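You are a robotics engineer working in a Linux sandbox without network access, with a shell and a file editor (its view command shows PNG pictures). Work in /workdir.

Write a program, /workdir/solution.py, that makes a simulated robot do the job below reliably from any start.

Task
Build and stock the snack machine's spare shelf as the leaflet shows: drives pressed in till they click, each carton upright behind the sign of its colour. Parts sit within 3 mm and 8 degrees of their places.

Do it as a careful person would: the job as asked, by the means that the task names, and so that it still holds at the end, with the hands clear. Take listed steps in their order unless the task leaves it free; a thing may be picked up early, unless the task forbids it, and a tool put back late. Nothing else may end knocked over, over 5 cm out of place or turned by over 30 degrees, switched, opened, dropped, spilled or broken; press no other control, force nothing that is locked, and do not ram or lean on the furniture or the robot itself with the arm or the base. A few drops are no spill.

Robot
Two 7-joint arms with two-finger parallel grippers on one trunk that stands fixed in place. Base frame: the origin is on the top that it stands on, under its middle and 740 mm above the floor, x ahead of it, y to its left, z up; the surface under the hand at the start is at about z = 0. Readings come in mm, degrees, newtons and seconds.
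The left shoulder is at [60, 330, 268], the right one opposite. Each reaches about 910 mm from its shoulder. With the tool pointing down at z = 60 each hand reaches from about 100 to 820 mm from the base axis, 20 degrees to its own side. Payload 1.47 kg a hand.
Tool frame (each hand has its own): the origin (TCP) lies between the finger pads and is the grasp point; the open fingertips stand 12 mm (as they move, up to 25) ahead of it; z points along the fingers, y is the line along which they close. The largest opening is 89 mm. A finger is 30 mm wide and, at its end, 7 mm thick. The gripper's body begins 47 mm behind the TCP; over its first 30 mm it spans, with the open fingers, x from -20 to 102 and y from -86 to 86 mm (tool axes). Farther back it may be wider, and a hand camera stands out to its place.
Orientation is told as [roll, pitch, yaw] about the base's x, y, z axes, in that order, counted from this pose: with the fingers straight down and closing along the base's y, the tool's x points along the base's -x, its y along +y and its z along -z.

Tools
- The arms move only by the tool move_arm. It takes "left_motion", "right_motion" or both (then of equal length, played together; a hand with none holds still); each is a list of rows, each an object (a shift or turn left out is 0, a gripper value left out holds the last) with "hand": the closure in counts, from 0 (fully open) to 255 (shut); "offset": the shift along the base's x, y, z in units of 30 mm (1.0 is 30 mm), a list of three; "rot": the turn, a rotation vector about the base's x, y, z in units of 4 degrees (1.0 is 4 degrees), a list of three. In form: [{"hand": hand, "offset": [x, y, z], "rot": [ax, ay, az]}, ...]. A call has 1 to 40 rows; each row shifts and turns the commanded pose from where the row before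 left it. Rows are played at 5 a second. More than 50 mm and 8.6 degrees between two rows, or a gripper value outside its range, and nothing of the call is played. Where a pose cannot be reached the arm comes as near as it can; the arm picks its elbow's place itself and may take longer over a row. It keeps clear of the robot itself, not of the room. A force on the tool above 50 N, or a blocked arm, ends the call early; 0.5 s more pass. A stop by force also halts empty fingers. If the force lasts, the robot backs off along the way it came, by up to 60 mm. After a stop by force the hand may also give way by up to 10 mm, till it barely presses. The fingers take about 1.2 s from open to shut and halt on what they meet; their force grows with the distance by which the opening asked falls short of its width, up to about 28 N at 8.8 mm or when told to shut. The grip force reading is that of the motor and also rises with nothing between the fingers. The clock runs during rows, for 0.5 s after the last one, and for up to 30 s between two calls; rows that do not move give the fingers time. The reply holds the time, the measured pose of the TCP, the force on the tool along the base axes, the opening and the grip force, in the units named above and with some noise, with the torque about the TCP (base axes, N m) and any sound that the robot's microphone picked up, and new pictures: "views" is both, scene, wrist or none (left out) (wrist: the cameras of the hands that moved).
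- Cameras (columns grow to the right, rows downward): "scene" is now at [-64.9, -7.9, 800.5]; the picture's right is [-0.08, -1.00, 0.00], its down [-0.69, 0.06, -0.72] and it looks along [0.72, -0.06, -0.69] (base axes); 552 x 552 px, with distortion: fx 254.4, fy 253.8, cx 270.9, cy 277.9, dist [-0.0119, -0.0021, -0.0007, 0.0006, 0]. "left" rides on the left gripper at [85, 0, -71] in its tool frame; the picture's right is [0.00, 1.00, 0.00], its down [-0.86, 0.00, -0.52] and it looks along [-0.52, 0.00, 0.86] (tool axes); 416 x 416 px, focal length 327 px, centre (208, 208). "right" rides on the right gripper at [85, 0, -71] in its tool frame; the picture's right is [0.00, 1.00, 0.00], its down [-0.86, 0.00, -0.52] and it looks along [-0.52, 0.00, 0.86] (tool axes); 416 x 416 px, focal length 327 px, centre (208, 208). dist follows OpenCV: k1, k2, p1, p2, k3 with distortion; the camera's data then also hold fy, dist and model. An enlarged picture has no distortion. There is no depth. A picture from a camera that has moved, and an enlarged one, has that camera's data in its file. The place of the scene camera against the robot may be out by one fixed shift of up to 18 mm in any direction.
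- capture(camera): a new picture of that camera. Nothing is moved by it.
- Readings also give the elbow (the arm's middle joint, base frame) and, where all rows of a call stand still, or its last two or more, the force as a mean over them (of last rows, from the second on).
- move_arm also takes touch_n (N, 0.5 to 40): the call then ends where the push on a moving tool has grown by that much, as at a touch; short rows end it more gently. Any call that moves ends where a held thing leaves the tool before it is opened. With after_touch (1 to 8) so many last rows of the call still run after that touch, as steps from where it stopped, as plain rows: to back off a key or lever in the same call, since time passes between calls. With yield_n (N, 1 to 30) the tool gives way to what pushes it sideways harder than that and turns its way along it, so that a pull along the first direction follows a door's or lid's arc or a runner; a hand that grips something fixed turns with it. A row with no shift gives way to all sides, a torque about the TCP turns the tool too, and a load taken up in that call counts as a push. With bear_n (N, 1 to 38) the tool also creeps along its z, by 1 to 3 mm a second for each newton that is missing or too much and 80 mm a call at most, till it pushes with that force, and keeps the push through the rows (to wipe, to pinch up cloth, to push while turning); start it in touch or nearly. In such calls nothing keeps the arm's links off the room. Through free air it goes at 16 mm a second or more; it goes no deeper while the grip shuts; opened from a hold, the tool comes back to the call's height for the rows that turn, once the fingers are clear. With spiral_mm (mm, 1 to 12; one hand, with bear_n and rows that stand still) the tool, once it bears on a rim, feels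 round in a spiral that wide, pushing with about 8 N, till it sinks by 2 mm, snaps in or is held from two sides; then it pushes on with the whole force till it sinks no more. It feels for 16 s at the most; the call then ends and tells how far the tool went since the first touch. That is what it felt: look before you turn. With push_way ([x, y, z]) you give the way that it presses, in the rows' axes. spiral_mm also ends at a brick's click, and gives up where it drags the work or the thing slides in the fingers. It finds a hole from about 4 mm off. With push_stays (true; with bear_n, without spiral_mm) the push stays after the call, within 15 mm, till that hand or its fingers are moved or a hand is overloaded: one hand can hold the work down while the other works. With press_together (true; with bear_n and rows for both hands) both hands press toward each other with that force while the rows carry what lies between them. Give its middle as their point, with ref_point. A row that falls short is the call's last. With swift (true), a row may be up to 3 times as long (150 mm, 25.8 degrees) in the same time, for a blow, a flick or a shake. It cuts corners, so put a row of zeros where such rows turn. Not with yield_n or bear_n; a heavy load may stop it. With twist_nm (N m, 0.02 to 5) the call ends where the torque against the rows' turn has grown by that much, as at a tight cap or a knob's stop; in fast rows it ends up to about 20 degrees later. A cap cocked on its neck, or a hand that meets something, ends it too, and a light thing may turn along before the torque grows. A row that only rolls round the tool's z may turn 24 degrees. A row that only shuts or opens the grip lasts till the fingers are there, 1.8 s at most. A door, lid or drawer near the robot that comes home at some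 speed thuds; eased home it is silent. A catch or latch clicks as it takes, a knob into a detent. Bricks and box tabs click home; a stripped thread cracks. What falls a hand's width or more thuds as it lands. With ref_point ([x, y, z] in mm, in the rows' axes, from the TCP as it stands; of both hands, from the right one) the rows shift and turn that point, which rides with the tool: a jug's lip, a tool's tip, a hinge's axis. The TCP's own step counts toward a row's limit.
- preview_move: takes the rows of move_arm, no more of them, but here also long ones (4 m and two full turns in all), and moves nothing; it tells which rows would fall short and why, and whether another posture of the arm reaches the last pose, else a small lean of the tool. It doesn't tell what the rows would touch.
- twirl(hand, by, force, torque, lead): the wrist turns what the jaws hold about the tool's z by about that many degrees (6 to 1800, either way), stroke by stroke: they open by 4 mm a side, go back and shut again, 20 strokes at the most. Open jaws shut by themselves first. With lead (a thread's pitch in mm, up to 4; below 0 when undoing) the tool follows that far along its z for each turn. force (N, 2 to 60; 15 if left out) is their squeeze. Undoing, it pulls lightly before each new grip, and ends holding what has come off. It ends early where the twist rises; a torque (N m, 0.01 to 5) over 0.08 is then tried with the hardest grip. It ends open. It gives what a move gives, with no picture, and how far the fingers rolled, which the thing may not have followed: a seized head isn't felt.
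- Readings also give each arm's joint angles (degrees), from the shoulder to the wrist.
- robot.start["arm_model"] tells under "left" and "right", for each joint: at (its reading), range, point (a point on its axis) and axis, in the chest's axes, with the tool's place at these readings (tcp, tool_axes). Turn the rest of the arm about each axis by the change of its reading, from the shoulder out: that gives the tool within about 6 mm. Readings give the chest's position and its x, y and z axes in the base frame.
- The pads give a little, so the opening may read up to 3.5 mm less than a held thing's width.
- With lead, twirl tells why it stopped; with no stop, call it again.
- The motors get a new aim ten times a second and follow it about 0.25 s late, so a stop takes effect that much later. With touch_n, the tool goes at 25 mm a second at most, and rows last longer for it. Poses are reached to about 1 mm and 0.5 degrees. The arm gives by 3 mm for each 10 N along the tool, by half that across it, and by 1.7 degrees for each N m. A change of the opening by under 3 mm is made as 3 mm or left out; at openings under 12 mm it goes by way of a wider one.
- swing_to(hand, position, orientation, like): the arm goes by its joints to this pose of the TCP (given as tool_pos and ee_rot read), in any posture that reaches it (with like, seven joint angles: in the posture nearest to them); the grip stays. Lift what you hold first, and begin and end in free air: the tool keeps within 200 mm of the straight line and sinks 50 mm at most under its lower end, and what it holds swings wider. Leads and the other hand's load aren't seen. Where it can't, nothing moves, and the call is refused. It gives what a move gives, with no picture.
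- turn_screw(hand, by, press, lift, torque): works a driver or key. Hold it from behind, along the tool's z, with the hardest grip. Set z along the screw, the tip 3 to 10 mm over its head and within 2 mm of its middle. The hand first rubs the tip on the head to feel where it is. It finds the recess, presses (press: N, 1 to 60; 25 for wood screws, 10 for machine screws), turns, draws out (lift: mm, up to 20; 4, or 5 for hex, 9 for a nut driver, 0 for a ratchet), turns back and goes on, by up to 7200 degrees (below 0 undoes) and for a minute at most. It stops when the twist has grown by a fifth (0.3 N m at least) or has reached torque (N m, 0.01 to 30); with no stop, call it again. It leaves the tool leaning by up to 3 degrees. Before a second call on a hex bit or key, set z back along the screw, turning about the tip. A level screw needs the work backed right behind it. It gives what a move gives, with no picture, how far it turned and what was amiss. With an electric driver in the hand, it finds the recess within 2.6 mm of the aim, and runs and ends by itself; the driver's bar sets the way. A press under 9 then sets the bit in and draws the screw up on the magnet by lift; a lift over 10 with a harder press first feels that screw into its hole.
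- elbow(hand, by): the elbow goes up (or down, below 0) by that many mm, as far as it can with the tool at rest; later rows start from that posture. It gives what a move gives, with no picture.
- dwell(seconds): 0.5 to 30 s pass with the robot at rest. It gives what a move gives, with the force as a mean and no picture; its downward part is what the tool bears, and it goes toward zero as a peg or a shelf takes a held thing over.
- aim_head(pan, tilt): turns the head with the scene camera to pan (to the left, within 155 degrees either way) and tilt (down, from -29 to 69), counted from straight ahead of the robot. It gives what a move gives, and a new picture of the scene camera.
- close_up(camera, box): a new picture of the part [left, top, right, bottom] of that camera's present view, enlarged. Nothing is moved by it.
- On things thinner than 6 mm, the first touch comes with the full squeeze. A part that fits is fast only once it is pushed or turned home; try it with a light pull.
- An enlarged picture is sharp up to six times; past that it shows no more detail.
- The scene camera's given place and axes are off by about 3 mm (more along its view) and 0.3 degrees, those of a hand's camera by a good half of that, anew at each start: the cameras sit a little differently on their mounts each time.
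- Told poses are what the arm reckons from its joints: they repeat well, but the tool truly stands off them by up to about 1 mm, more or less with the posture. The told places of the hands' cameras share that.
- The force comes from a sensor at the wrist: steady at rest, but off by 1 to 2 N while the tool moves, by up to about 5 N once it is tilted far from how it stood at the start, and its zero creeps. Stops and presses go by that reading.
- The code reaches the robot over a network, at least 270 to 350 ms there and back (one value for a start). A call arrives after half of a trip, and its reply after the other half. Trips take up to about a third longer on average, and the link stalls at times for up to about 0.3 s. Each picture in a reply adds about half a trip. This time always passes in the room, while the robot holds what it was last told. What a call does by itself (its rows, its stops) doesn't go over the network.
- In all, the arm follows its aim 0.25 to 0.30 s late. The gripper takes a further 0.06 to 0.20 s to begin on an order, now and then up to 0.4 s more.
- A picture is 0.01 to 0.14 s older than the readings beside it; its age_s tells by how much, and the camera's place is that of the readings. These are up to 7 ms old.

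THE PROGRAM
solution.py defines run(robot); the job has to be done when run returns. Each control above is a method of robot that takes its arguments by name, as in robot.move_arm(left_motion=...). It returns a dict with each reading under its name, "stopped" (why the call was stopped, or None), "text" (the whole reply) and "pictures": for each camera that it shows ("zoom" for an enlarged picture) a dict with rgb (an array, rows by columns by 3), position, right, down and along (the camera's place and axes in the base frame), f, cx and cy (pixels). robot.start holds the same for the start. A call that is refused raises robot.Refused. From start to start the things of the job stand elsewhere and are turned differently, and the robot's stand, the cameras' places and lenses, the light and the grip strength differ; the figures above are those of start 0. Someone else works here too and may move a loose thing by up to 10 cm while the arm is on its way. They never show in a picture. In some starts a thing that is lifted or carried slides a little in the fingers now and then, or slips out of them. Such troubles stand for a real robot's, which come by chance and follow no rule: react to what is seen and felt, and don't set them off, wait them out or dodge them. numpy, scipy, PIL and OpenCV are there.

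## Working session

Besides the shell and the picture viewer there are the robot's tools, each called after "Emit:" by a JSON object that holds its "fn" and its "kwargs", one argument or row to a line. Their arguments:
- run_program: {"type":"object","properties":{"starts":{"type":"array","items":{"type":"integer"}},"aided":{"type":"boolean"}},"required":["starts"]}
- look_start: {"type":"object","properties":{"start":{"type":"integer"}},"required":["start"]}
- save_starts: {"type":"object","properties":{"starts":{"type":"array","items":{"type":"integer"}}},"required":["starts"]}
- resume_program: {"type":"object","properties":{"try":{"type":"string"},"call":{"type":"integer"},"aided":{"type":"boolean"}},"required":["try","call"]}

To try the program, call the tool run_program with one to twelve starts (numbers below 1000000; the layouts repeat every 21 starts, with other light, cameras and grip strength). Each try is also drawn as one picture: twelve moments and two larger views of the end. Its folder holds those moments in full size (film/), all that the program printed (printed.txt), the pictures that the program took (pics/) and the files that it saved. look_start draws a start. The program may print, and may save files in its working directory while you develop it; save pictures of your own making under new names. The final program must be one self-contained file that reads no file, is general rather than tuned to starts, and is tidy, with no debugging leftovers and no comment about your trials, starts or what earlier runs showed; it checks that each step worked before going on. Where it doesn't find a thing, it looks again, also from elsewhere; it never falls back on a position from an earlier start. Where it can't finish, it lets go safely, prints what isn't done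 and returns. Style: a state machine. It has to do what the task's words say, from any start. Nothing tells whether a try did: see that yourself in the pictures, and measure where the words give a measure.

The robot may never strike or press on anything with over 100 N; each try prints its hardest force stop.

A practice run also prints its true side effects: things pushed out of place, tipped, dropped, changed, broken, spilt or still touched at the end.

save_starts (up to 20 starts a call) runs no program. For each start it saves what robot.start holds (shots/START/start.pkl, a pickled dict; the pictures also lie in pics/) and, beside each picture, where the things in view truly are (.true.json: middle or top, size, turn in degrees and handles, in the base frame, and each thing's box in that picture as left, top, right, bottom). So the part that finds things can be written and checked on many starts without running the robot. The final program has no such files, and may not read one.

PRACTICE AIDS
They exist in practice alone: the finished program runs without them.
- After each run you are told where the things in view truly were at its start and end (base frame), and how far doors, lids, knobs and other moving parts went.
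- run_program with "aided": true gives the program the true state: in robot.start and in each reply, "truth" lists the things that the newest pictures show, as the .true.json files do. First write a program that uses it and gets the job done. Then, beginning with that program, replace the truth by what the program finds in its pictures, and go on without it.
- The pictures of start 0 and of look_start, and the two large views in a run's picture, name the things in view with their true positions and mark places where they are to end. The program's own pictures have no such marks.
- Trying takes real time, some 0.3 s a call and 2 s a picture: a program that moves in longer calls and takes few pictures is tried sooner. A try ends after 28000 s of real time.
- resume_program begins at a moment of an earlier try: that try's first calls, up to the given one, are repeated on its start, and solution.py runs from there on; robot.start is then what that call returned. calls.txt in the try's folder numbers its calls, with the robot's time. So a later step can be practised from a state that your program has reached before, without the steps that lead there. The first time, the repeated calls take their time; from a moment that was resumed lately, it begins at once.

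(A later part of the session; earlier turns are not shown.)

```bash
cd /workdir && ls && wc src/*.py && cat mk.sh && cat dev.py
```

```text
base.py
cal.pkl
cases013.pkl
d1.txt
d2.txt
data.py
dev.py
drops.py
dry.py
dry2.py
dump.py
e1.py
e2.py
e3.py
ed.py
ev.py
exp1.py
fake.py
lg.sh
lib.py
m1.py
m2.py
m3.py
m4.py
metro.py
mk.sh
mkcases.py
mkresume.py
mont.py
mount0.npy
mount0r.npy
pics
pk.py
prof
rect.py
replay.py
runs
sheet.py
shots
sim.py
slips.py
solution.py
src
src_v1
src_v2
src_v3
start0
t1.py
t10.py
t11.py
t12.py
t13.py
t14.py
t15.py
t16.py
t17.py
t18.py
t19.py
t2.py
t3.py
t4.py
t4b.py
t5.py
t6.py
t7.py
t8.py
t9.py
tcase.py
tconf.py
tik.py
tneg.py
tplan.py
tplate.py
tsolid.py
ttop.py
v
worlds.pkl
   219    965   8411 src/a_geom.py
   228   1454  12264 src/b_view.py
   189   1353   9676 src/c_things.py
   397   2816  22575 src/d_find.py
   272   1619  13679 src/e_arm.py
   367   2633  20899 src/f_plan.py
   405   2614  21880 src/g_cell.py
   425   2079  20227 src/h_job.py
  2502  15533 129611 total
#!/bin/bash
cat src/*.py $1 > solution.py


# ---- development logging
import pickle, time, traceback
np.set_printoptions(suppress=True, precision=1, linewidth=200)
_J = []; _n = [0, 0]; _LOG = []; _REC = []; _TR = {}
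def _say(*a): _LOG.append('[%.0f #%d] ' % (_J[0].cell.readings['time'], _n[0]) + ' '.join(map(str, a)))
def _r(v): return np.round(np.asarray(v, float), 2).tolist()
_K = (1, 1, 1, 57, 57, 57)
_call = Cell.call
def _c(self, name, **k):
    r = _call(self, name, **k); _n[0] += 1; _n[1] += len(r.get('pictures') or {})
    hp = [l for l in r['text'].split('\n') if l.startswith('hardest press')]
    if hp and hp != _TR.get('hp'): _TR['hp'] = hp; _say('  ! PRESSED', name, hp[0][-8:], self.left.read('joint angles'), self.right.read('joint angles'))
    if self.leaflet.pose is not None and _J and _J[0].lanes:
        for a in self.arms:
            q = a.read('joint angles'); m = (q[0] - a.chain.least, a.room(q, self.leaflet)); o = _TR.get(a.side, (99, 999)); _TR[a.side] = np.minimum(m, o)
            if m[0] < min(-2, o[0]) or m[1] < min(55, o[1]): _say('  NEAR', a.side, np.array(m), q)
    if name == 'swing_to': _TR['swings'] = _TR.get('swings', 0) + 1
    if r.get('truth'): _TR['now'] = _TR.get('now', [])[-60:] + [(_n[0], t) for t in r['truth']]
    if r.get('stopped') and 'as was asked' not in str(r['stopped']) or r.get('heard'): _say('  !', name, str(r.get('stopped'))[:120], '|', r.get('heard'))
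    return r
Cell.call = _c
def _true(p):
    c = [t for n, t in _TR.get('now', []) if n >= _n[0] - 2 and p.kind.name in t['name'] and (p.colour in t['name'] or len(p.kind.shapes) == 1)]
    if not c: return ''
    t = min(c, key=lambda t: np.linalg.norm(t['centre'] - p.centre)); e = p.centre - t['centre']
    return f" | err {e @ p.pose[:3, :3]} tilt {t.get('tilt')} yaw {t.get('yaw')}" if np.linalg.norm(e) < 40 else ' | none near'
_vi = View.__init__
def _v(self, *a, **k): _vi(self, *a, **k); self.serial = _n[1]
View.__init__ = _v
_follow = Arm.follow
_DROP = {}; _P = dict(drive=.08, pusher=.15, divider=.35, guard=.45, sign=.45, carton=.25); _RNG = []; _LIMIT = 2600
_pinch = Job.pinch
def _p(self, arm, hold):
    if not _RNG: _RNG.append(np.random.default_rng(int(abs(self.cell.robot.start['left_tool_pos'][0] * 1000 + self.cell.robot.start['right_tool_pos'][1] * 10)) + 7))
    if self.part not in _DROP: _DROP[self.part] = int(_RNG[0].integers(4, 17) if _RNG[0].random() < .8 else _RNG[0].integers(17, 52)) if _RNG[0].random() < _P.get(self.part.kind.name, 0) else None
    ok = _pinch(self, arm, hold)
    if not ok: _say('  pinch failed', arm.width, hold.width)
    return ok
Job.pinch = _p
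def _f(self, poses, opening=None, **k):
    if self.held and _DROP.get(self.held) is not None and 'views' not in k:
        i = _DROP[self.held]; _DROP[self.held] -= len(poses)
        if i < len(poses):
            _DROP[self.held] = None; i = min(i, 36); rows = self.rows(poses[:i + 2]); rows[i]['hand'] = counts_for(self.width + 12)
            r = self.cell.call('move_arm', **{self.side + '_motion': rows + [{}] * 2}, **k); self.aim = self.pose
            if self.width > 1: self.move(self.cell.aloft(self, self.aim), opening=self.width + 12); self.set_opening(0)
            _say('  INJECTED drop', self.held.name, 'row', i, 'of', len(poses), self.held.centre); return dict(r, stopped='injected')
    r = _follow(self, poses, opening, **k)
    e = difference(self.pose, poses[-1], frame(poses[-1][:3, 3])) * _K
    if r['stopped'] and 'as was asked' in r['stopped']: _say('  touch', self.side, 'at', self.pose[:3, 3], 'short', e[:3], 'F', self.read('force'), 'T', _r(self.read('wrist_torque')))
    elif np.abs(e).max() > 2.5 and 'bear_n' not in k: _say('  SHORT', self.side, e, self.read('joint angles'), self.read('force'), [l for l in r['text'].split('\n') if not l.startswith(('left', 'right', 'chest', 'head', 'time'))])
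    return r
Arm.follow = _f
def _state(c): return [(b.pose, getattr(b, 'place', None), getattr(b, 'last_seen', None)) for b in [c.deck, c.leaflet, c.tray, c.rack] + c.parts]
def _vm(v): return (v.serial, v.told, v.camera.mount, v.camera.gain, v.f, v.middle, [('hand' if b.shape is HAND else -b.shape.high[2] + 58 if len(b.shape.corners) == 1 else next(w for w in range(90) if finger_shape(w) is b.shape), b.pose) for b in v.extra])
def _wrap(cls, name, show):
    f = getattr(cls, name)
    def g(self, *a, **k):
        vs = next((x for x in a if isinstance(x, list) and x and isinstance(x[0], View)), [])
        p = a[0].held if a and isinstance(a[0], Arm) else a[0] if a and isinstance(a[0], Part) else None
        _REC.append(dict(name=name, call=_n[0], views=[_vm(v) for v in vs], state=_state(self), part=self.parts.index(p) if p in self.parts else None,
                         tool=a[0].pose if a and isinstance(a[0], Arm) else None, more=[x for x in a if isinstance(x, np.ndarray)], truth=[t for n, t in _TR.get('now', []) if n >= _n[0] - 2]))
        i = len(_REC) - 1; pre = show(self, a, None, None); r = f(self, *a, **k); _say('  ', name, 'r%d' % i, show(self, a, r, pre)); return r
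    setattr(cls, name, g)
_fit = fit; _last = []
def fit(*a, **k):
    r = _fit(*a, **k); _last[:] = [round(r, 2), a[0].pose]; return r
_fwd = Cell.fit_with_deck
def _w(self, part, *a):
    r = _fwd(self, part, *a); _last[:] = [round(r, 2), part.pose, _true(part)]; return r
Cell.fit_with_deck = _w
_cal = calibrate
def calibrate(*a, **k):
    r = _cal(*a, **k); _say('   calibrate %.2f' % r, difference(a[0].mount, np.eye(4), np.eye(4)) * _K, a[3].pose[:2, 3]); return r
_wrap(Cell, 'sight_load', lambda s, a, r, pre: 0 if pre is None else
      f"{r:.2f} n{len(a[1])} grip {difference(a[0].grip, inverse(_J[0].carry.hold.tool), np.eye(4)) * _K} deck {s.deck.pose[:2, 3]} {yaw_of(s.deck.pose):.2f}{_last[2]}")
_wrap(Cell, 'follow_deck', lambda s, a, r, pre: 0 if pre is None else f"{r} {_last[0]} {s.deck.pose[:2, 3]} {yaw_of(s.deck.pose):.2f}")
_wrap(Cell, 'confirm', lambda s, a, r, pre: a[0].pose if pre is None else
      f"{a[0].name} {r} {_last[0]} {a[0].centre} moved {difference(_last[1], pre, frame(a[0].centre)) * _K}{_true(a[0])}")
_wrap(Cell, 'sits_right', lambda s, a, r, pre: 0 if pre is None else
      f"{a[0].name} {r} {_last[0]} off {difference(_last[1], a[0].pose, a[0].pose @ frame(a[0].shape.centre)) * _K}{_true(a[0])}")
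_wrap(Cell, 'refresh', lambda s, a, r, pre: [p.pose is None for p in s.parts] if pre is None else
      'found ' + '; '.join(f"{p.name} {p.centre} {'' if p.pose[2, 2] > .99 else p.pose[2, :3].round(2).tolist()}" for p, m in zip(s.parts, pre) if m and p.pose is not None)
      + ' | missing ' + ','.join(p.name for p in s.parts if p.pose is None))
_ft = Cell.follow_trays
def _ftr(self):
    b = [t.pose for t in self.trays]; s = self.trays_seen; _ft(self)
    _say('   trays', *[difference(n, o, frame(t.centre))[[0, 1, 5]] * (1, 1, 57) for t, o, n in zip(self.trays, s, self.trays_seen)], 'MOVED' if any(t.pose is not p for t, p in zip(self.trays, b)) else '')
Cell.follow_trays = _ftr
_print = print
def print(*a): _say('=', *a, *([traceback.format_exc()] if 'broke off' in a[0] else []))
def _save():
    open('log.txt', 'w').write('\n'.join(_LOG) + '\n'); pickle.dump(_REC, open('rec.pkl', 'wb'))
def _run(self):
    _J.append(self); state = State.SURVEY; seen = collections.Counter()
    try:
      while state is not State.DONE:
        t = time.process_time(); nxt = self.step(state); c = self.carry; extra = ''; seen[state.name] += 1
        if nxt is State.APPROACH:
            extra = f"{self.part.name} {self.part.centre} {c.arm.side} to {'place' if c.final else 'relay' if c.relay else 'stage'} {c.target[:3, 3]} cost {c.cost:.1f} w{c.hold.width} open {c.take_opening}/{c.leave_opening} tilt {tilt_of(self.part.pose @ c.hold.tool):.0f}/{tilt_of(c.target @ c.hold.tool):.0f} tcp {c.hold.tool[:3, 3]}"
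        if nxt is State.NUDGE: extra = f'{self.part.name} {self.part.centre} {self.push.arm.side} by {self.push.shift}'
        if state in (State.INSERT, State.PRESS) and c.arm.held:
            extra = f"off seat {c.arm.pose[:3, 3] - (self.goal() @ inverse(c.arm.grip))[:3, 3]} F {c.arm.read('force')}"
        if state in (State.GRASP, State.CARRY_OVER, State.HAND_OVER): extra = f"width {c.arm.width} F {c.arm.read('force')} grip {c.arm.read('grasp_force')}"
        _say(state.name, '>', nxt.name, extra, 'cpu %.0f' % (time.process_time() - t))
        state = nxt
        if self.cell.readings['time'] > _LIMIT: _say('= DEV TIME LIMIT'); break
    except Exception: _say('= CRASH', traceback.format_exc()); _print(traceback.format_exc()[-600:])
    _save(); _print([l for l in _LOG if '] = ' in l][-1], {k: v for k, v in seen.items() if k in ('SEARCH', 'GRASP', 'PUT_BACK', 'LOST', 'NUDGE', 'LET_GO')}, _TR.get('left'), _TR.get('right'), _TR.get('swings'), _TR.get('hp', ''))
Job.run = _run
```

```bash
cd /workdir && cat src/a_geom.py src/b_view.py src/c_things.py
```

```text
import collections
import copy
import enum
import functools
import itertools
import math

import cv2
import numpy as np
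from scipy.ndimage import maximum_filter1d
from scipy.spatial import ConvexHull
from scipy.spatial.distance import cdist
from scipy.spatial.transform import Rotation

# ---------------------------------------------------------------- poses (4 x 4, mm)

X, Y, Z = np.eye(3)
DOWN = np.diag([-1.0, 1.0, -1.0])


def turn(axis, degrees):
    """Rotation matrix about a unit axis."""
    return cv2.Rodrigues(np.asarray(axis, float) * math.radians(degrees))[0]


def frame(place=(0, 0, 0), axes=None):
    pose = np.eye(4)
    pose[:3, 3] = place
    if axes is not None:
        pose[:3, :3] = axes
    return pose


def flat(x, y, z, yaw):
    return frame((x, y, z), turn(Z, yaw))


def inverse(pose):
    return frame(-pose[:3, :3].T @ pose[:3, 3], pose[:3, :3].T)


def apply(pose, points):
    return np.asarray(points, float) @ pose[:3, :3].T + pose[:3, 3]


def shifted(pose, by):
    return frame(pose[:3, 3] + by, pose[:3, :3])


def nudged(pose, step):
    """The pose after a small step (shift, rotation vector in radians) along its own axes."""
    return pose @ frame(step[:3], cv2.Rodrigues(np.asarray(step[3:6], float))[0])


def rotvec(axes):
    return Rotation.from_matrix(axes).as_rotvec()


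def angle_of(axes):
    return math.degrees(math.acos(min(1.0, max(-1.0, (np.trace(axes[:3, :3]) - 1) / 2))))


def angle_between(a, b):
    return math.degrees(math.acos(min(1.0, max(-1.0, float(np.dot(a, b))))))


def yaw_of(pose):
    return math.degrees(math.atan2(pose[1, 0], pose[0, 0]))


def wrap(degrees):
    return (degrees + 180) % 360 - 180


def unit(vector):
    return vector / max(np.linalg.norm(vector), 1e-9)


def aligning(a, b):
    """Smallest rotation that takes the unit vector a to b."""
    axis = np.cross(a, b)
    if np.linalg.norm(axis) < 1e-9:
        return np.eye(3) if np.dot(a, b) > 0 else turn(unit(np.cross(a, X if abs(a[0]) < 0.9 else Y)), 180)
    return turn(unit(axis), angle_between(a, b))


def tool_axes(yaw, pitch=0.0, roll=0.0):
    return Rotation.from_euler("xyz", [roll, pitch, yaw], degrees=True).as_matrix() @ DOWN


# ---------------------------------------------------------------- solids

def box(x, y, z, bevel=0.0):
    """Corners of a box given by three ranges, its edges bevelled if asked."""
    corners = np.array(list(itertools.product(x, y, z)), float)
    if not bevel:
        return corners
    inward = np.sign(corners.mean(0) - corners) * bevel
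    return np.vstack([corners + inward * (1 - axis) for axis in np.eye(3)])


def block(centre, size, bevel=0.0):
    return box(*[(c - s / 2, c + s / 2) for c, s in zip(centre, size)], bevel=bevel)


def socket(x, y, inner, wall, floor, height, lead_in):
    """The four walls of a rectangular socket whose inner rim is chamfered."""
    profile = [(wall, floor), (wall, floor + height), (lead_in, floor + height),
               (0, floor + height - lead_in), (0, floor)]
    corners = [(1, 1), (-1, 1), (-1, -1), (1, -1), (1, 1)]
    return [np.array([(x + sx * (inner[0] / 2 + out), y + sy * (inner[1] / 2 + out), z)
                      for sx, sy in pair for out, z in profile])
            for pair in zip(corners, corners[1:])]


class Shape:
    """A solid made of convex pieces, each given as (material, corner points)."""

    def __init__(self, pieces):
        self.materials = [material for material, _ in pieces]
        self.corners = [np.asarray(points, float) for _, points in pieces]
        self.vertices = np.vstack(self.corners)
        self.low, self.high = self.vertices.min(0), self.vertices.max(0)
        self.centre = (self.low + self.high) / 2
        self.radius = np.linalg.norm(self.vertices - self.centre, axis=1).max()
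        self.planes, edges, sides, owners, first = [], [], [], [], 0
        for index, points in enumerate(self.corners):
            planes = []
            for plane in ConvexHull(points).equations:
                if not any(np.abs(plane - other).max() < 1e-5 for other in planes):
                    planes.append(plane)
            planes = np.array(planes)
            on = np.abs(points @ planes[:, :3].T + planes[:, 3]) < 1e-4
            for i, j in itertools.combinations(range(len(points)), 2):
                shared = np.flatnonzero(on[i] & on[j])
                if len(shared) == 2:
                    edges.append((first + i, first + j))
                    sides.append(planes[shared])
                    owners.append(index)
            self.planes.append(planes)
            first += len(points)
        self.edges, self.edge_planes, self.edge_piece = np.array(edges), np.array(sides), np.array(owners)
        self.piece_low = np.array([points.min(0) for points in self.corners])
        self.piece_high = np.array([points.max(0) for points in self.corners])

    def cast(self, origin, rays):
        """Distance along each unit ray to the solid, and the piece that it meets."""
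        reach, met = np.full(len(rays), np.inf), np.full(len(rays), -1)
        with np.errstate(divide="ignore", invalid="ignore"):
            slow = 1 / rays.T
            for index, planes in enumerate(self.planes):
                a = (self.piece_low[index] - origin)[:, None] * slow
                b = (self.piece_high[index] - origin)[:, None] * slow
                near = np.flatnonzero(np.minimum(a, b).max(0) <= np.maximum(a, b).min(0))
                if not len(near):
                    continue
                rate = planes[:, :3] @ rays[near].T
                at = -(planes[:, :3] @ origin + planes[:, 3])[:, None] / rate
                enter = np.where(rate < 0, at, -np.inf).max(0)
                leave = np.where(rate >= 0, at, np.inf).min(0)
                hit = (enter < leave) & (enter > 0) & (enter < reach[near])
                reach[near[hit]], met[near[hit]] = enter[hit], index
        return reach, met

    def gap(self, points, within=30.0):
        """Least distance of points from the solid (negative inside), capped at `within`."""
        least = within
        points = points[np.all((points > self.low - within) & (points < self.high + within), axis=1)]
        if not len(points):
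            return least
        low, high = points.min(0), points.max(0)
        for index in np.flatnonzero(np.all((self.piece_low - within < high) & (self.piece_high + within > low), axis=1)):
            planes = self.planes[index]
            least = min(least, (planes[:, :3] @ points.T + planes[:, 3:]).max(0).min())
        return least

    def skin(self):
        """Points all over the surface, a few mm apart."""
        lines = [np.linspace(a, b, int(np.linalg.norm(b - a) / 3) + 2) for a, b in self.vertices[self.edges]]
        for planes, low, high in zip(self.planes, self.piece_low, self.piece_high):
            grid = np.stack(np.meshgrid(*[np.arange(a, b + 8, 8) for a, b in zip(low, high)]), -1).reshape(-1, 3)
            heights = grid @ planes[:, :3].T + planes[:, 3]
            near = np.abs(heights.max(1)) < 4
            points = grid[near] - planes[heights[near].argmax(1), :3] * heights[near].max(1)[:, None]
            lines.append(points[(points @ planes[:, :3].T + planes[:, 3]).max(1) < 0.01])
        return np.vstack(lines)


class Body:
    """A shape at a pose."""

    def __init__(self, shape, pose, name=""):
        self.shape, self.pose, self.name = shape, pose, name

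    @property
    def centre(self):
        return apply(self.pose, self.shape.centre)

    @property
    def vertices(self):
        return apply(self.pose, self.shape.vertices)


def cast(bodies, origin, rays):
    """First hit of each ray: distance, index of the body (-1 for none) and its material."""
    reach, met = np.full(len(rays), np.inf), np.full(len(rays), -1)
    material = np.full(len(rays), -1)
    for index, body in enumerate(bodies):
        to = body.centre - origin
        near = np.flatnonzero(to @ to - (rays @ to) ** 2 < body.shape.radius ** 2)
        if not len(near):
            continue
        t, piece = body.shape.cast(apply(inverse(body.pose), origin), rays[near] @ body.pose[:3, :3])
        hit = t < reach[near]
        reach[near[hit]], met[near[hit]] = t[hit], index
        material[near[hit]] = np.array([MATERIAL[name] for name in body.shape.materials])[piece[hit]]
    return reach, met, material


# ---------------------------------------------------------------- pictures

COLOURS = {"table": (100, 124, 102), "wood": (190, 168, 129), "plate": (168, 170, 168), "rim": (48, 61, 68),
           "black": (59, 58, 56), "gear": (220, 220, 200), "orange": (154, 85, 38), "red": (150, 50, 45),
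           "green": (75, 125, 58), "blue": (58, 80, 122), "white": (205, 200, 190), "steel": (165, 162, 152),
           "paper": (190, 190, 184), "stand": (140, 138, 132), "finger": (35, 35, 32), "unknown": (128, 128, 128)}
MATERIAL = {name: index for index, name in enumerate(COLOURS)}
LABELS = ("other", "table", "wood", "orange", "red", "green", "blue", "rim", "dark", "light", "hidden")

# How much a pixel with each label speaks for or against a material.
SUPPORT = {"wood": {"wood": 1, "table": -1, "light": -0.3, "rim": -0.5},
           "plate": {"light": 1, "table": -1, "wood": -1, "rim": -0.3, "dark": -0.5},
           "rim": {"rim": 1, "dark": 0.7, "light": -0.3, "table": -1, "wood": -1},
           "black": {"dark": 1, "rim": 0.2, "light": -0.5, "table": -1, "wood": -1},
           "gear": {"light": 2, "dark": -1, "table": -1, "wood": -0.3},
           "white": {"light": 1, "table": -1, "wood": -0.3, "rim": -0.5, "dark": -0.5},
           "steel": {"light": 1, "other": 0.5, "table": -0.3, "wood": -0.1, "rim": -0.3},
           "paper": {"light": 1, "other": 0.5, "table": -1, "wood": -1},
           "stand": {"light": 1, "other": 1, "dark": 1, "table": -1, "wood": -1},
           "orange": {"orange": 1, "table": -1, "wood": -1, "light": -0.7, "rim": -0.5, "dark": -0.2}}
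SUPPORT.update({colour: {colour: 1, "table": -1, "wood": -0.7, "rim": -0.3} for colour in ("red", "green", "blue")})
SUPPORT = {name: np.float32([values.get(label, 0) for label in LABELS]) for name, values in SUPPORT.items()}


def tones(rgb):
    """Two hue coordinates that ignore shading, and a weakly weighted brightness."""
    logs = np.log(np.asarray(rgb, np.float32) + 12)
    return np.stack([logs[..., 0] - logs[..., 1], logs[..., 2] - logs[..., 1], 0.45 * logs.mean(-1)], -1)


TONES = tones(list(COLOURS.values()))


def label_colours(rgb):
    """The index in LABELS of each pixel's colour."""
    warm, cold, bright = np.moveaxis(tones(rgb), -1, 0)
    hue, depth = np.degrees(np.arctan2(cold, warm)), np.hypot(warm, cold)
    rules = {"red": (hue > -30) & (hue < 10) & (depth > 0.35),
             "orange": (hue > -68) & (hue < -30) & (depth > 0.5),
             "green": (hue > -145) & (hue < -92) & (cold < -0.36),
             "blue": (hue > 100) & (hue < 140) & (depth > 0.17),
             "table": (np.hypot(warm + 0.19, cold + 0.18) < 0.11) & (bright > 1.75),
             "rim": (hue > 140) & (depth > 0.09) & (bright < 2.2),
             "wood": (hue > np.where(bright > 2.3, -115, -85)) & (hue < -50) & (depth > 0.17) & (bright > 1.95),
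             "dark": (depth < 0.22) & (bright < 2.1),
             "light": (depth < 0.17) & (bright > 2.15)}
    return np.select(list(rules.values()), [LABELS.index(name) for name in rules], 0).astype(np.uint8)


def paint(canvas, points, value):
    """Fill the convex hull of these points."""
    cv2.fillConvexPoly(canvas, cv2.convexHull(np.int32(np.round(points * 8))), int(value), shift=3)


def told_pose(picture):
    u, _, vt = np.linalg.svd(np.column_stack([picture["right"], picture["down"], picture["along"]]))
    return frame(picture["position"], u @ vt)


class Camera:
    """What is known of one camera: how it sits on its mount, and its colour cast."""

    def __init__(self):
        self.mount, self.gain = np.eye(4), np.ones(3, np.float32)

    def balance(self, rgb, wooden):
        """The picture in true colours, judged by the table and by the trays, which show where `wooden` says."""
        pixels = rgb[2::4, 2::4].reshape(-1, 3)
        true = np.where(wooden[2::4, 2::4].reshape(-1, 1), COLOURS["wood"], COLOURS["table"])
        usable = (pixels[:, 1] > 60) & (pixels.max(1) < 245)
        for chosen in (usable & ~wooden[2::4, 2::4].ravel(), usable):
            casts, centre = (tones(pixels * self.gain) - tones(true))[:, :2], 0
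            for radius in (0.16, 0.1, 0.08):
                alike = chosen & (np.linalg.norm(casts - centre, axis=1) < radius)
                centre = np.median(casts[alike], axis=0) if alike.any() else 0
            if alike.mean() > 0.04:
                self.gain = np.float32(np.percentile(true[alike] / pixels[alike].clip(1), 45, axis=0))
                break
        return rgb * self.gain


class View:
    """A picture with its camera's pose. `extra` are bodies that were in sight only then, such as fingers."""

    def __init__(self, picture, camera, told, extra=(), trays=()):
        self.camera, self.told = camera, told
        self.f, self.middle = picture["f"], np.array([picture["cx"], picture["cy"]]) - 0.5
        self.rgb = cv2.GaussianBlur(np.asarray(picture["rgb"], np.float32), (0, 0), 0.7)
        self.rgb = camera.balance(self.rgb, self.cover([tray for tray in trays if tray.pose is not None]))
        self.size, self.extra = np.array(self.rgb.shape[1::-1]), list(extra)

    @property
    def pose(self):
        return self.told @ self.camera.mount

    def labels(self):
        return label_colours(self.rgb)

    def cover(self, bodies, grow=0):
        """Mask of the pixels that these bodies take up."""
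        mask = np.zeros(self.rgb.shape[:2], np.uint8)
        for body in bodies:
            for corners in body.shape.corners:
                points = apply(body.pose, corners)
                if self.local(points)[:, 2].max() > 5:
                    paint(mask, np.clip(self.project(points), -4000, 4000), 1)
        return (cv2.dilate(mask, np.ones((2 * grow + 1,) * 2, np.uint8)) if grow else mask) > 0

    @property
    def origin(self):
        return self.pose[:3, 3]

    def local(self, points):
        return (np.asarray(points, float) - self.origin) @ self.pose[:3, :3]

    def project(self, points):
        local = self.local(points)
        return self.middle + self.f * local[..., :2] / np.maximum(local[..., 2:], 1.0)

    def rays(self, pixels):
        pixels = np.asarray(pixels, float)
        local = np.concatenate([(pixels - self.middle) / self.f, np.ones(pixels.shape[:-1] + (1,))], -1)
        return local / np.linalg.norm(local, axis=-1, keepdims=True) @ self.pose[:3, :3].T

    def on_level(self, pixels, z):
        rays = self.rays(pixels)
        return self.origin + rays * ((z - self.origin[2]) / np.minimum(rays[..., 2:], -1e-3))

    def inside(self, pixels, margin=0):
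< truncated lines 351-357 >
...or part in np.array_split(grid, len(grid) // 30000 + 1)]
        return np.concatenate(parts).reshape(pixels.shape[:-1] + (3,))


class Outline:
    """The points of a body's outline that a view should show, and where the picture has them."""

    def __init__(self, view, body, others, spacing=4.0):
        self.view, shape = view, body.shape
        eye = apply(inverse(body.pose), view.origin)
        facing = shape.edge_planes[..., :3] @ eye + shape.edge_planes[..., 3] > 0
        edges = np.flatnonzero(facing[:, 0] != facing[:, 1])
        ends = apply(body.pose, shape.vertices[shape.edges[edges]])
        ahead = view.local(ends)[..., 2].min(1) > 10
        edges, pixels = edges[ahead], view.project(ends[ahead])
        along = pixels[:, 1] - pixels[:, 0]
        length = np.maximum(np.linalg.norm(along, axis=1), 1e-6)
        counts = np.minimum((length / spacing + 0.5).astype(int), 250)
        row = np.repeat(np.arange(len(edges)), counts)
        share = (np.arange(len(row)) - np.repeat(np.cumsum(counts) - counts, counts) + 0.5) / counts[row]
        edge = edges[row]
        a, b = shape.vertices[shape.edges[edge]].transpose(1, 0, 2)
        points = a + (b - a) * share[:, None]
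        world = apply(body.pose, points)
        at = view.project(world)
        normal = (along / length[:, None])[row] @ np.array([[0, 1.0], [-1.0, 0]])
        outward = shape.edge_planes[edge][..., :3].sum(1) @ body.pose[:3, :3].T
        normal *= np.where(np.sum((view.project(world + 0.2 * outward) - at) * normal, 1) < 0, -1, 1)[:, None]
        keep = np.flatnonzero(view.inside(at, 4))
        bodies = [body] + [other for other in others + (view.extra if body.shape is not FINGERTIPS else []) if other is not body]
        probes = np.concatenate([at[keep] + normal[keep] * out for out in (-0.3, 1.0, 2.5)])
        reach, met, material = (v.reshape(3, -1) for v in cast(bodies, view.origin, view.rays(probes)))
        depth = np.linalg.norm(world[keep] - view.origin, axis=1)
        own = np.array([MATERIAL[name] for name in shape.materials])[shape.edge_piece[edge[keep]]]
        seen = (met[0] == 0) & (material[0] == own) & (reach[0] > depth - 12)
        seen &= (material[1] != own) & (material[1] == material[2])
        seen &= np.all((met[1:] == 0) | (reach[1:] > depth - 5), axis=0)
        seen &= ~((material[1] == MATERIAL["finger"]) & (own == MATERIAL["black"]))
        if body.shape is FINGERTIPS:
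            seen &= points[keep, 2] > -2
        keep = keep[seen]
        self.points, self.pixels, self.normals = points[keep], at[keep], normal[keep]
        self.edge, self.share = edge[keep], share[keep]
        self.inner, self.outer = own[seen], material[1][seen]
        self.found, self.strength = self.pixels, np.zeros(len(keep))

    def search(self, span):
        """Along each normal, find the step in colour that the two materials should make."""
        if not len(self.points):
            return self
        steps = np.arange(-span - 1.5, span + 1.6, 0.5)
        rgb = self.view.sample(self.pixels[:, None] + self.normals[:, None] * steps[:, None])
        tone = tones(rgb)
        change = tone[:, 4:] - tone[:, :-4]
        expected = TONES[self.outer] - TONES[self.inner]
        size = np.linalg.norm(expected, axis=1)
        score = np.einsum("ijk,ik->ij", change, expected / np.maximum(size, 1e-6)[:, None])
        vague = [MATERIAL["steel"], MATERIAL["stand"], MATERIAL["unknown"], -1]
        free = np.isin(self.inner, vague) | np.isin(self.outer, vague)
        score[free] = np.linalg.norm(change[free], axis=-1)
        score /= np.where(free, 0.3, np.maximum(size, 0.15))[:, None]
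        offsets = steps[2:-2]
        peak = np.zeros(score.shape, bool)
        peak[:, 1:-1] = (score[:, 1:-1] >= score[:, :-2]) & (score[:, 1:-1] > score[:, 2:])
        best = np.argmax(np.where(peak, score * (1 - 0.4 * (offsets / span) ** 2), -1), axis=1)
        rows = np.arange(len(best))
        self.strength = np.where(peak[rows, best], score[rows, best], 0)
        contrast = np.linalg.norm(rgb[:, 4:] - rgb[:, :-4], axis=-1)
        window = np.abs(offsets - offsets[best][:, None]) <= 1.6
        mass = (contrast * window) ** 4 + 1e-9 * window
        self.found = self.pixels + self.normals * ((mass @ offsets) / mass.sum(1))[:, None]
        return self

    def misses(self, pose):
        """Signed distance (px) of each outline point, at this pose of the body, from its edge."""
        return np.sum((self.view.project(apply(pose, self.points)) - self.found) * self.normals, axis=1)

    def slopes(self, pose, about):
        """Change of the misses with a small shift and turn of the body, given in the frame `about`."""
        world = apply(pose, self.points)
        local = self.view.local(world)
        slope = np.column_stack([self.normals, -np.sum(self.normals * local[:, :2], 1) / local[:, 2]])
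        slope = slope * self.view.f / local[:, 2:] @ self.view.pose[:3, :3].T @ about[:3, :3]
        return np.hstack([slope, np.cross(apply(inverse(about), world), slope)])

    def weights(self, misses, scale):
        return np.clip((self.strength - 0.1) / 0.2, 0, 1) / (1 + (misses / scale) ** 2) ** 2

    def agreement(self, pose, within=1.5):
        return (self.strength > 0.15) & (np.abs(self.misses(pose)) < within)


# ---------------------------------------------------------------- the things of the job

LANE_PITCH = 85.1
LANES = (-LANE_PITCH, 0.0, LANE_PITCH)
LANE_COLOURS = ("red", "green", "blue")
TOP, SEAT, TRAY_TOP = 6.0, 6.6, 8.0  # heights of the deck's floor, of what stands on it and of both trays

# Places in the deck's frame: x runs from left to right as seen from the front, y to the back.
PLACES = {"drive": [flat(x, 64.2, SEAT, 0) for x in LANES],
          "pusher": [flat(x, -2.3, SEAT, 0) for x in LANES],
          "divider": [flat(k * LANE_PITCH, 13.1, SEAT, 90) for k in (-1.5, -0.5, 0.5, 1.5)],
          "guard": [flat(0, -63.1, SEAT, 0)],
          "sign": [flat(x, -88.2, SEAT, 0) for x in LANES],
          "carton": [flat(x, -40.0, SEAT, 0) for x in LANES]}
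BUILD_ORDER = ("drive", "pusher", "divider", "guard", "sign", "carton")

# Slots of the rack tray, in its own frame.
RACKS = {"divider": [flat(-70, y, TRAY_TOP, 0) for y in (90, 30, -30, -90)],
         "guard": [flat(50, 0, TRAY_TOP, 90)],
         "sign": [flat(110, y, TRAY_TOP, 90) for y in (85, 0, -85)]}


# The leaflet's sheet in the frame of its stand: x to the reader's right, y up the sheet.
BOARD = frame((0, 0, 4), np.column_stack([Y, turn(Y, -30) @ Z, turn(Y, -30) @ X]))
PLAN_PANEL = ((75, 205), (10, 90))  # the part of the sheet that shows the finished shelf from above


def deck_shape():
    pieces = [("plate", box((-137.5, 137.5), (-95, 95), (3.5, TOP)))]
    walls = socket(0, -63.1, (251.4, 5.2), 2.5, TOP, 9, 1.5)
    for x in LANES:
        walls += socket(x, 64.2, (45.3, 31.3), 3, TOP, 8, 1.5) + socket(x, -88.2, (52.2, 4.8), 2.6, TOP, 10, 1.5)
        peg = np.vstack([block((x, 2, 11.2), (12, 20, 10.4)), block((x, 2, 19), (7, 15, 0))[::2]])
        pieces += [("black", peg), ("black", box((x - 5, x + 5), (-56, 45), (TOP, TOP + 0.2)))]
    for place in PLACES["divider"]:
        walls += socket(place[0, 3], 13.1, (4.2, 131.6), 2.5, TOP, 11, 1.5)
    return Shape(pieces + [("rim", wall) for wall in walls])


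def rack_tray_shape():
    pieces = [box((-150, 150), (-135, 135), (0, TRAY_TOP))]
    for kind, inner in (("divider", (134, 7)), ("guard", (254, 8)), ("sign", (54, 7))):
        for slot in RACKS[kind]:
            pieces += [apply(slot, wall) for wall in socket(0, 0, inner, 2, 0, 8, 0.1)]
    return Shape([("wood", points) for points in pieces])


def drive_shape():
    ring = [(11.6 * math.cos(a), 11.6 * math.sin(a), z) for a in np.arange(12) * math.pi / 6 for z in (34, 39)]
    return Shape([("black", box((-22, 22), (-15, 15), (0, 34), bevel=1.1)), ("gear", ring)])


def pusher_shape():
    rib = [(x, y, z) for x in (-1.5, 1.5) for y, z in ((-15.2, 17.3), (16.5, 17.3), (-15.2, 44))]
    return Shape([("orange", box((-28, 28), (-20, -15.2), (0.2, 62.2), bevel=1.1)),
                  ("orange", box((-11.6, 11.6), (-15.2, 20), (0, 17.3))), ("orange", rib)])


def divider_shape():
    arc = [(53 + 12 * math.cos(a), 36 + 12 * math.sin(a)) for a in np.linspace(0, math.pi / 2, 4)]
    return Shape([("steel", [(side * x, y, z) for side in (-1, 1) for y in (-1.5, 1.5) for x, z in arc + [(65, 0)]])])


def leaflet_shape():
    board = apply(BOARD, box((-210, 210), (0, 297), (-3, 0)))
    ribs = [[(x, y + side, z) for side in (-2, 2) for x, z in ((-10, 3), (-180, 3), (-120, 195))] for y in (-128, 128)]
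    return Shape([("stand", box((-195, -4), (-210, 210), (0, 3))), ("stand", ribs[0]), ("stand", ribs[1]), ("paper", board)])


def gap_to_sheet(leaflet, points):
    local = apply(inverse(leaflet.pose @ BOARD), points)
    return np.linalg.norm(local - np.clip(local, (-210, 0, -3), (210, 297, 0)), axis=1).min()


def slab(material, length, thickness, height):
    return Shape([(material, block((0, 0, height / 2), (length, thickness, height)))])


TABLE = Body(Shape([("table", box((-150, 702), (-750, 750), (-20, 0)))]), np.eye(4), "table")
WORKTOP = np.array([(200, -680), (705, 680)])  # corners of the area in which things are looked for
DECK = deck_shape()
LEAFLET = leaflet_shape()
RACK_TRAY = rack_tray_shape()
PLAIN_TRAY = Shape([("wood", box((-150, 150), (-135, 135), (0, TRAY_TOP)))])

UPRIGHT, ON_FRONT, ON_BACK = np.eye(3), turn(X, 90), turn(X, -90)
ON_SIDES, UPSIDE_DOWN = [turn(Y, 90), turn(Y, -90)], turn(X, 180)


class Kind:
    """A sort of part. Its frame has the origin in the middle of its underside and -y to the front.

    Each of its `faces` is a pair of flats to pinch: (axis across them, ranges of the box between them, dislike).
    `rests` are the ways it can lie, and `rim` is how far it has to sink to reach its place. `marks` are the
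    ranges of x and z in which its front and back are printed white; they tell its top from its bottom.
    """

    def __init__(self, name, shapes, faces, rests, rim, marks=(), reversible=True):
        self.name, self.shapes, self.faces, self.rests, self.rim, self.marks = name, shapes, faces, rests, rim, marks
        self.flips = [np.eye(4), flat(0, 0, 0, 180)] if reversible else [np.eye(4)]
        self.shape, self.thin = next(iter(shapes.values())), name in RACKS


def flats(shape, *dislikes):
    """The pairs of faces of a shape's first piece, across x, y and z."""
    ranges = np.column_stack([shape.piece_low[0], shape.piece_high[0]])
    return [(axis, ranges, dislike) for axis, dislike in enumerate(dislikes) if dislike is not None]


DRIVE, PUSHER, DIVIDER, GUARD = drive_shape(), pusher_shape(), divider_shape(), slab("white", 250, 3.8, 34)
SIGNS = {colour: slab(colour, 50, 3, 28) for colour in LANE_COLOURS}
CARTONS = {colour: slab(colour, 65.8, 29.6, 95) for colour in LANE_COLOURS}
KINDS = {kind.name: kind for kind in (
    Kind("drive", {"black": DRIVE}, flats(DRIVE, 0.2, 0) + [(2, np.array([(-9, 9), (-9, 9), (0, 39)]), 1)],
         [UPRIGHT, ON_FRONT, ON_SIDES[0], UPSIDE_DOWN], rim=8),
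    Kind("pusher", {"orange": PUSHER}, flats(PUSHER, 1.5, 0) + [(0, np.array([(-11.6, 11.6), (-15, 20), (0, 17.3)]), 0.5)],
         [UPRIGHT, ON_FRONT, turn(X, -129), turn(X, -24.5) @ ON_SIDES[0], turn(X, -24.5) @ ON_SIDES[1]],
         rim=13, reversible=False),
    Kind("divider", {"steel": DIVIDER}, flats(DIVIDER, None, 0), [UPRIGHT, ON_FRONT], rim=11),
    Kind("guard", {"white": GUARD}, flats(GUARD, None, 0), [UPRIGHT, ON_FRONT], rim=9),
    Kind("sign", SIGNS, flats(SIGNS["red"], None, 0), [UPRIGHT, ON_FRONT], rim=10, marks=[((-21, 21), (16, 21))]),
    Kind("carton", CARTONS, flats(CARTONS["red"], 1, 0), [UPRIGHT, ON_FRONT, ON_SIDES[0]], rim=62,
         marks=[((-9, 9), (20, 28)), ((-24, 24), (75, 82))]))}


class Part(Body):
    """A part of the kit. Its pose is None while it is not known where it is."""

    def __init__(self, kind, colour, pose=None):
        super().__init__(kind.shapes[colour], pose, f"{colour} {kind.name}" if len(kind.shapes) > 1 else kind.name)
        self.kind, self.colour = kind, colour
        self.place = None  # its place in the deck's frame, once it is fitted
        self.last_seen = None
        self.latched = False  # whether a drive was heard to click

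    def lose(self):
        self.last_seen, self.pose, self.place = self.centre * (1, 1, 0) + 25 * Z, None, None


# ---------------------------------------------------------------- the gripper

WIDEST = 88.8
CAMERA_PLACE, CAMERA_ALONG = np.array([85.0, 0, -71]), np.array([-0.5168, 0, 0.8561])
FINGERTIPS = Shape([("finger", points * (1, side, 1)) for side in (-1, 1) for points in (
    box((-13.75, 14), (44.35, 47), (-20, 10.75)), box((-14, 15), (46.4, 52.4), (-20, 11.45)))])  # fully open
HAND = Shape([("finger", points) for points in (  # palm, plug, camera, bracket and wrist, with a little to spare
    np.vstack([box((-25, 33), (-52, 52), (-45, -46)), box((-41, 41), (-48, 48), (-150, -130))]),
    box((-63, -30), (-20, 20), (-128, -76)),
    box((71, 115), (-17, 17), (-105, -61)),
    np.vstack([box((35, 40), (-10, 10), (-134, -113)), box((80, 85), (-10, 10), (-104, -84))]),
    box((-50, 50), (-50, 50), (-250, -150), bevel=12))])


def tip_length(width):
    """How far the fingertips stand ahead of the TCP at this opening."""
    return math.sqrt(54 ** 2 - (width / 2 - 9.4) ** 2) - 28.8


@functools.cache
def finger_shape(width):
    """The fingers with their links at this opening, in the tool's frame."""
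    half, tip = width / 2, tip_length(width)
    knuckle = [np.interp(width, (0, 30, 59, 89), values) for values in ((49, 63, 74, 83), (-38, -44, -52, -66))]
    joint = box((-14, 14), (half + 2, half + 18), (tip - 53, tip - 39))
    pieces = [box((-15, 15), (half, half + 8), (tip - 39, tip)),
              box((-11, 11), (half + 8, half + 13), (tip - 39, tip - 11)),
              np.vstack([joint, box((-14, 14), (9, 22), (-60, -48))]),
              np.vstack([joint, box((-8, 8), (knuckle[0] - 10, knuckle[0] + 1), (knuckle[1] - 14, knuckle[1] + 2))])]
    return Shape([("finger", points * (1, side, 1)) for side in (-1, 1) for points in pieces])


@functools.cache
def limb_shape(length):
    return Shape([("unknown", box((-58, 58), (-58, 58), (-58, length + 58), bevel=30))])


@functools.cache
def gripper_points(width, opening):
    """Points of the whole gripper as its fingers move between these two openings."""
    return np.vstack([finger_shape(width).skin, finger_shape(opening).skin, HAND.skin])


@functools.cache
def gripper_corners(width):
    """A few of the gripper's outermost points: enough to rule out most poses that it can't take."""
    return np.vstack([np.vstack([corners[:8] for corners in finger_shape(width).corners[::4]]),
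                      np.vstack([corners[8:] for corners in finger_shape(width).corners[3::4]]),
                      HAND.corners[0], HAND.corners[2]])
```

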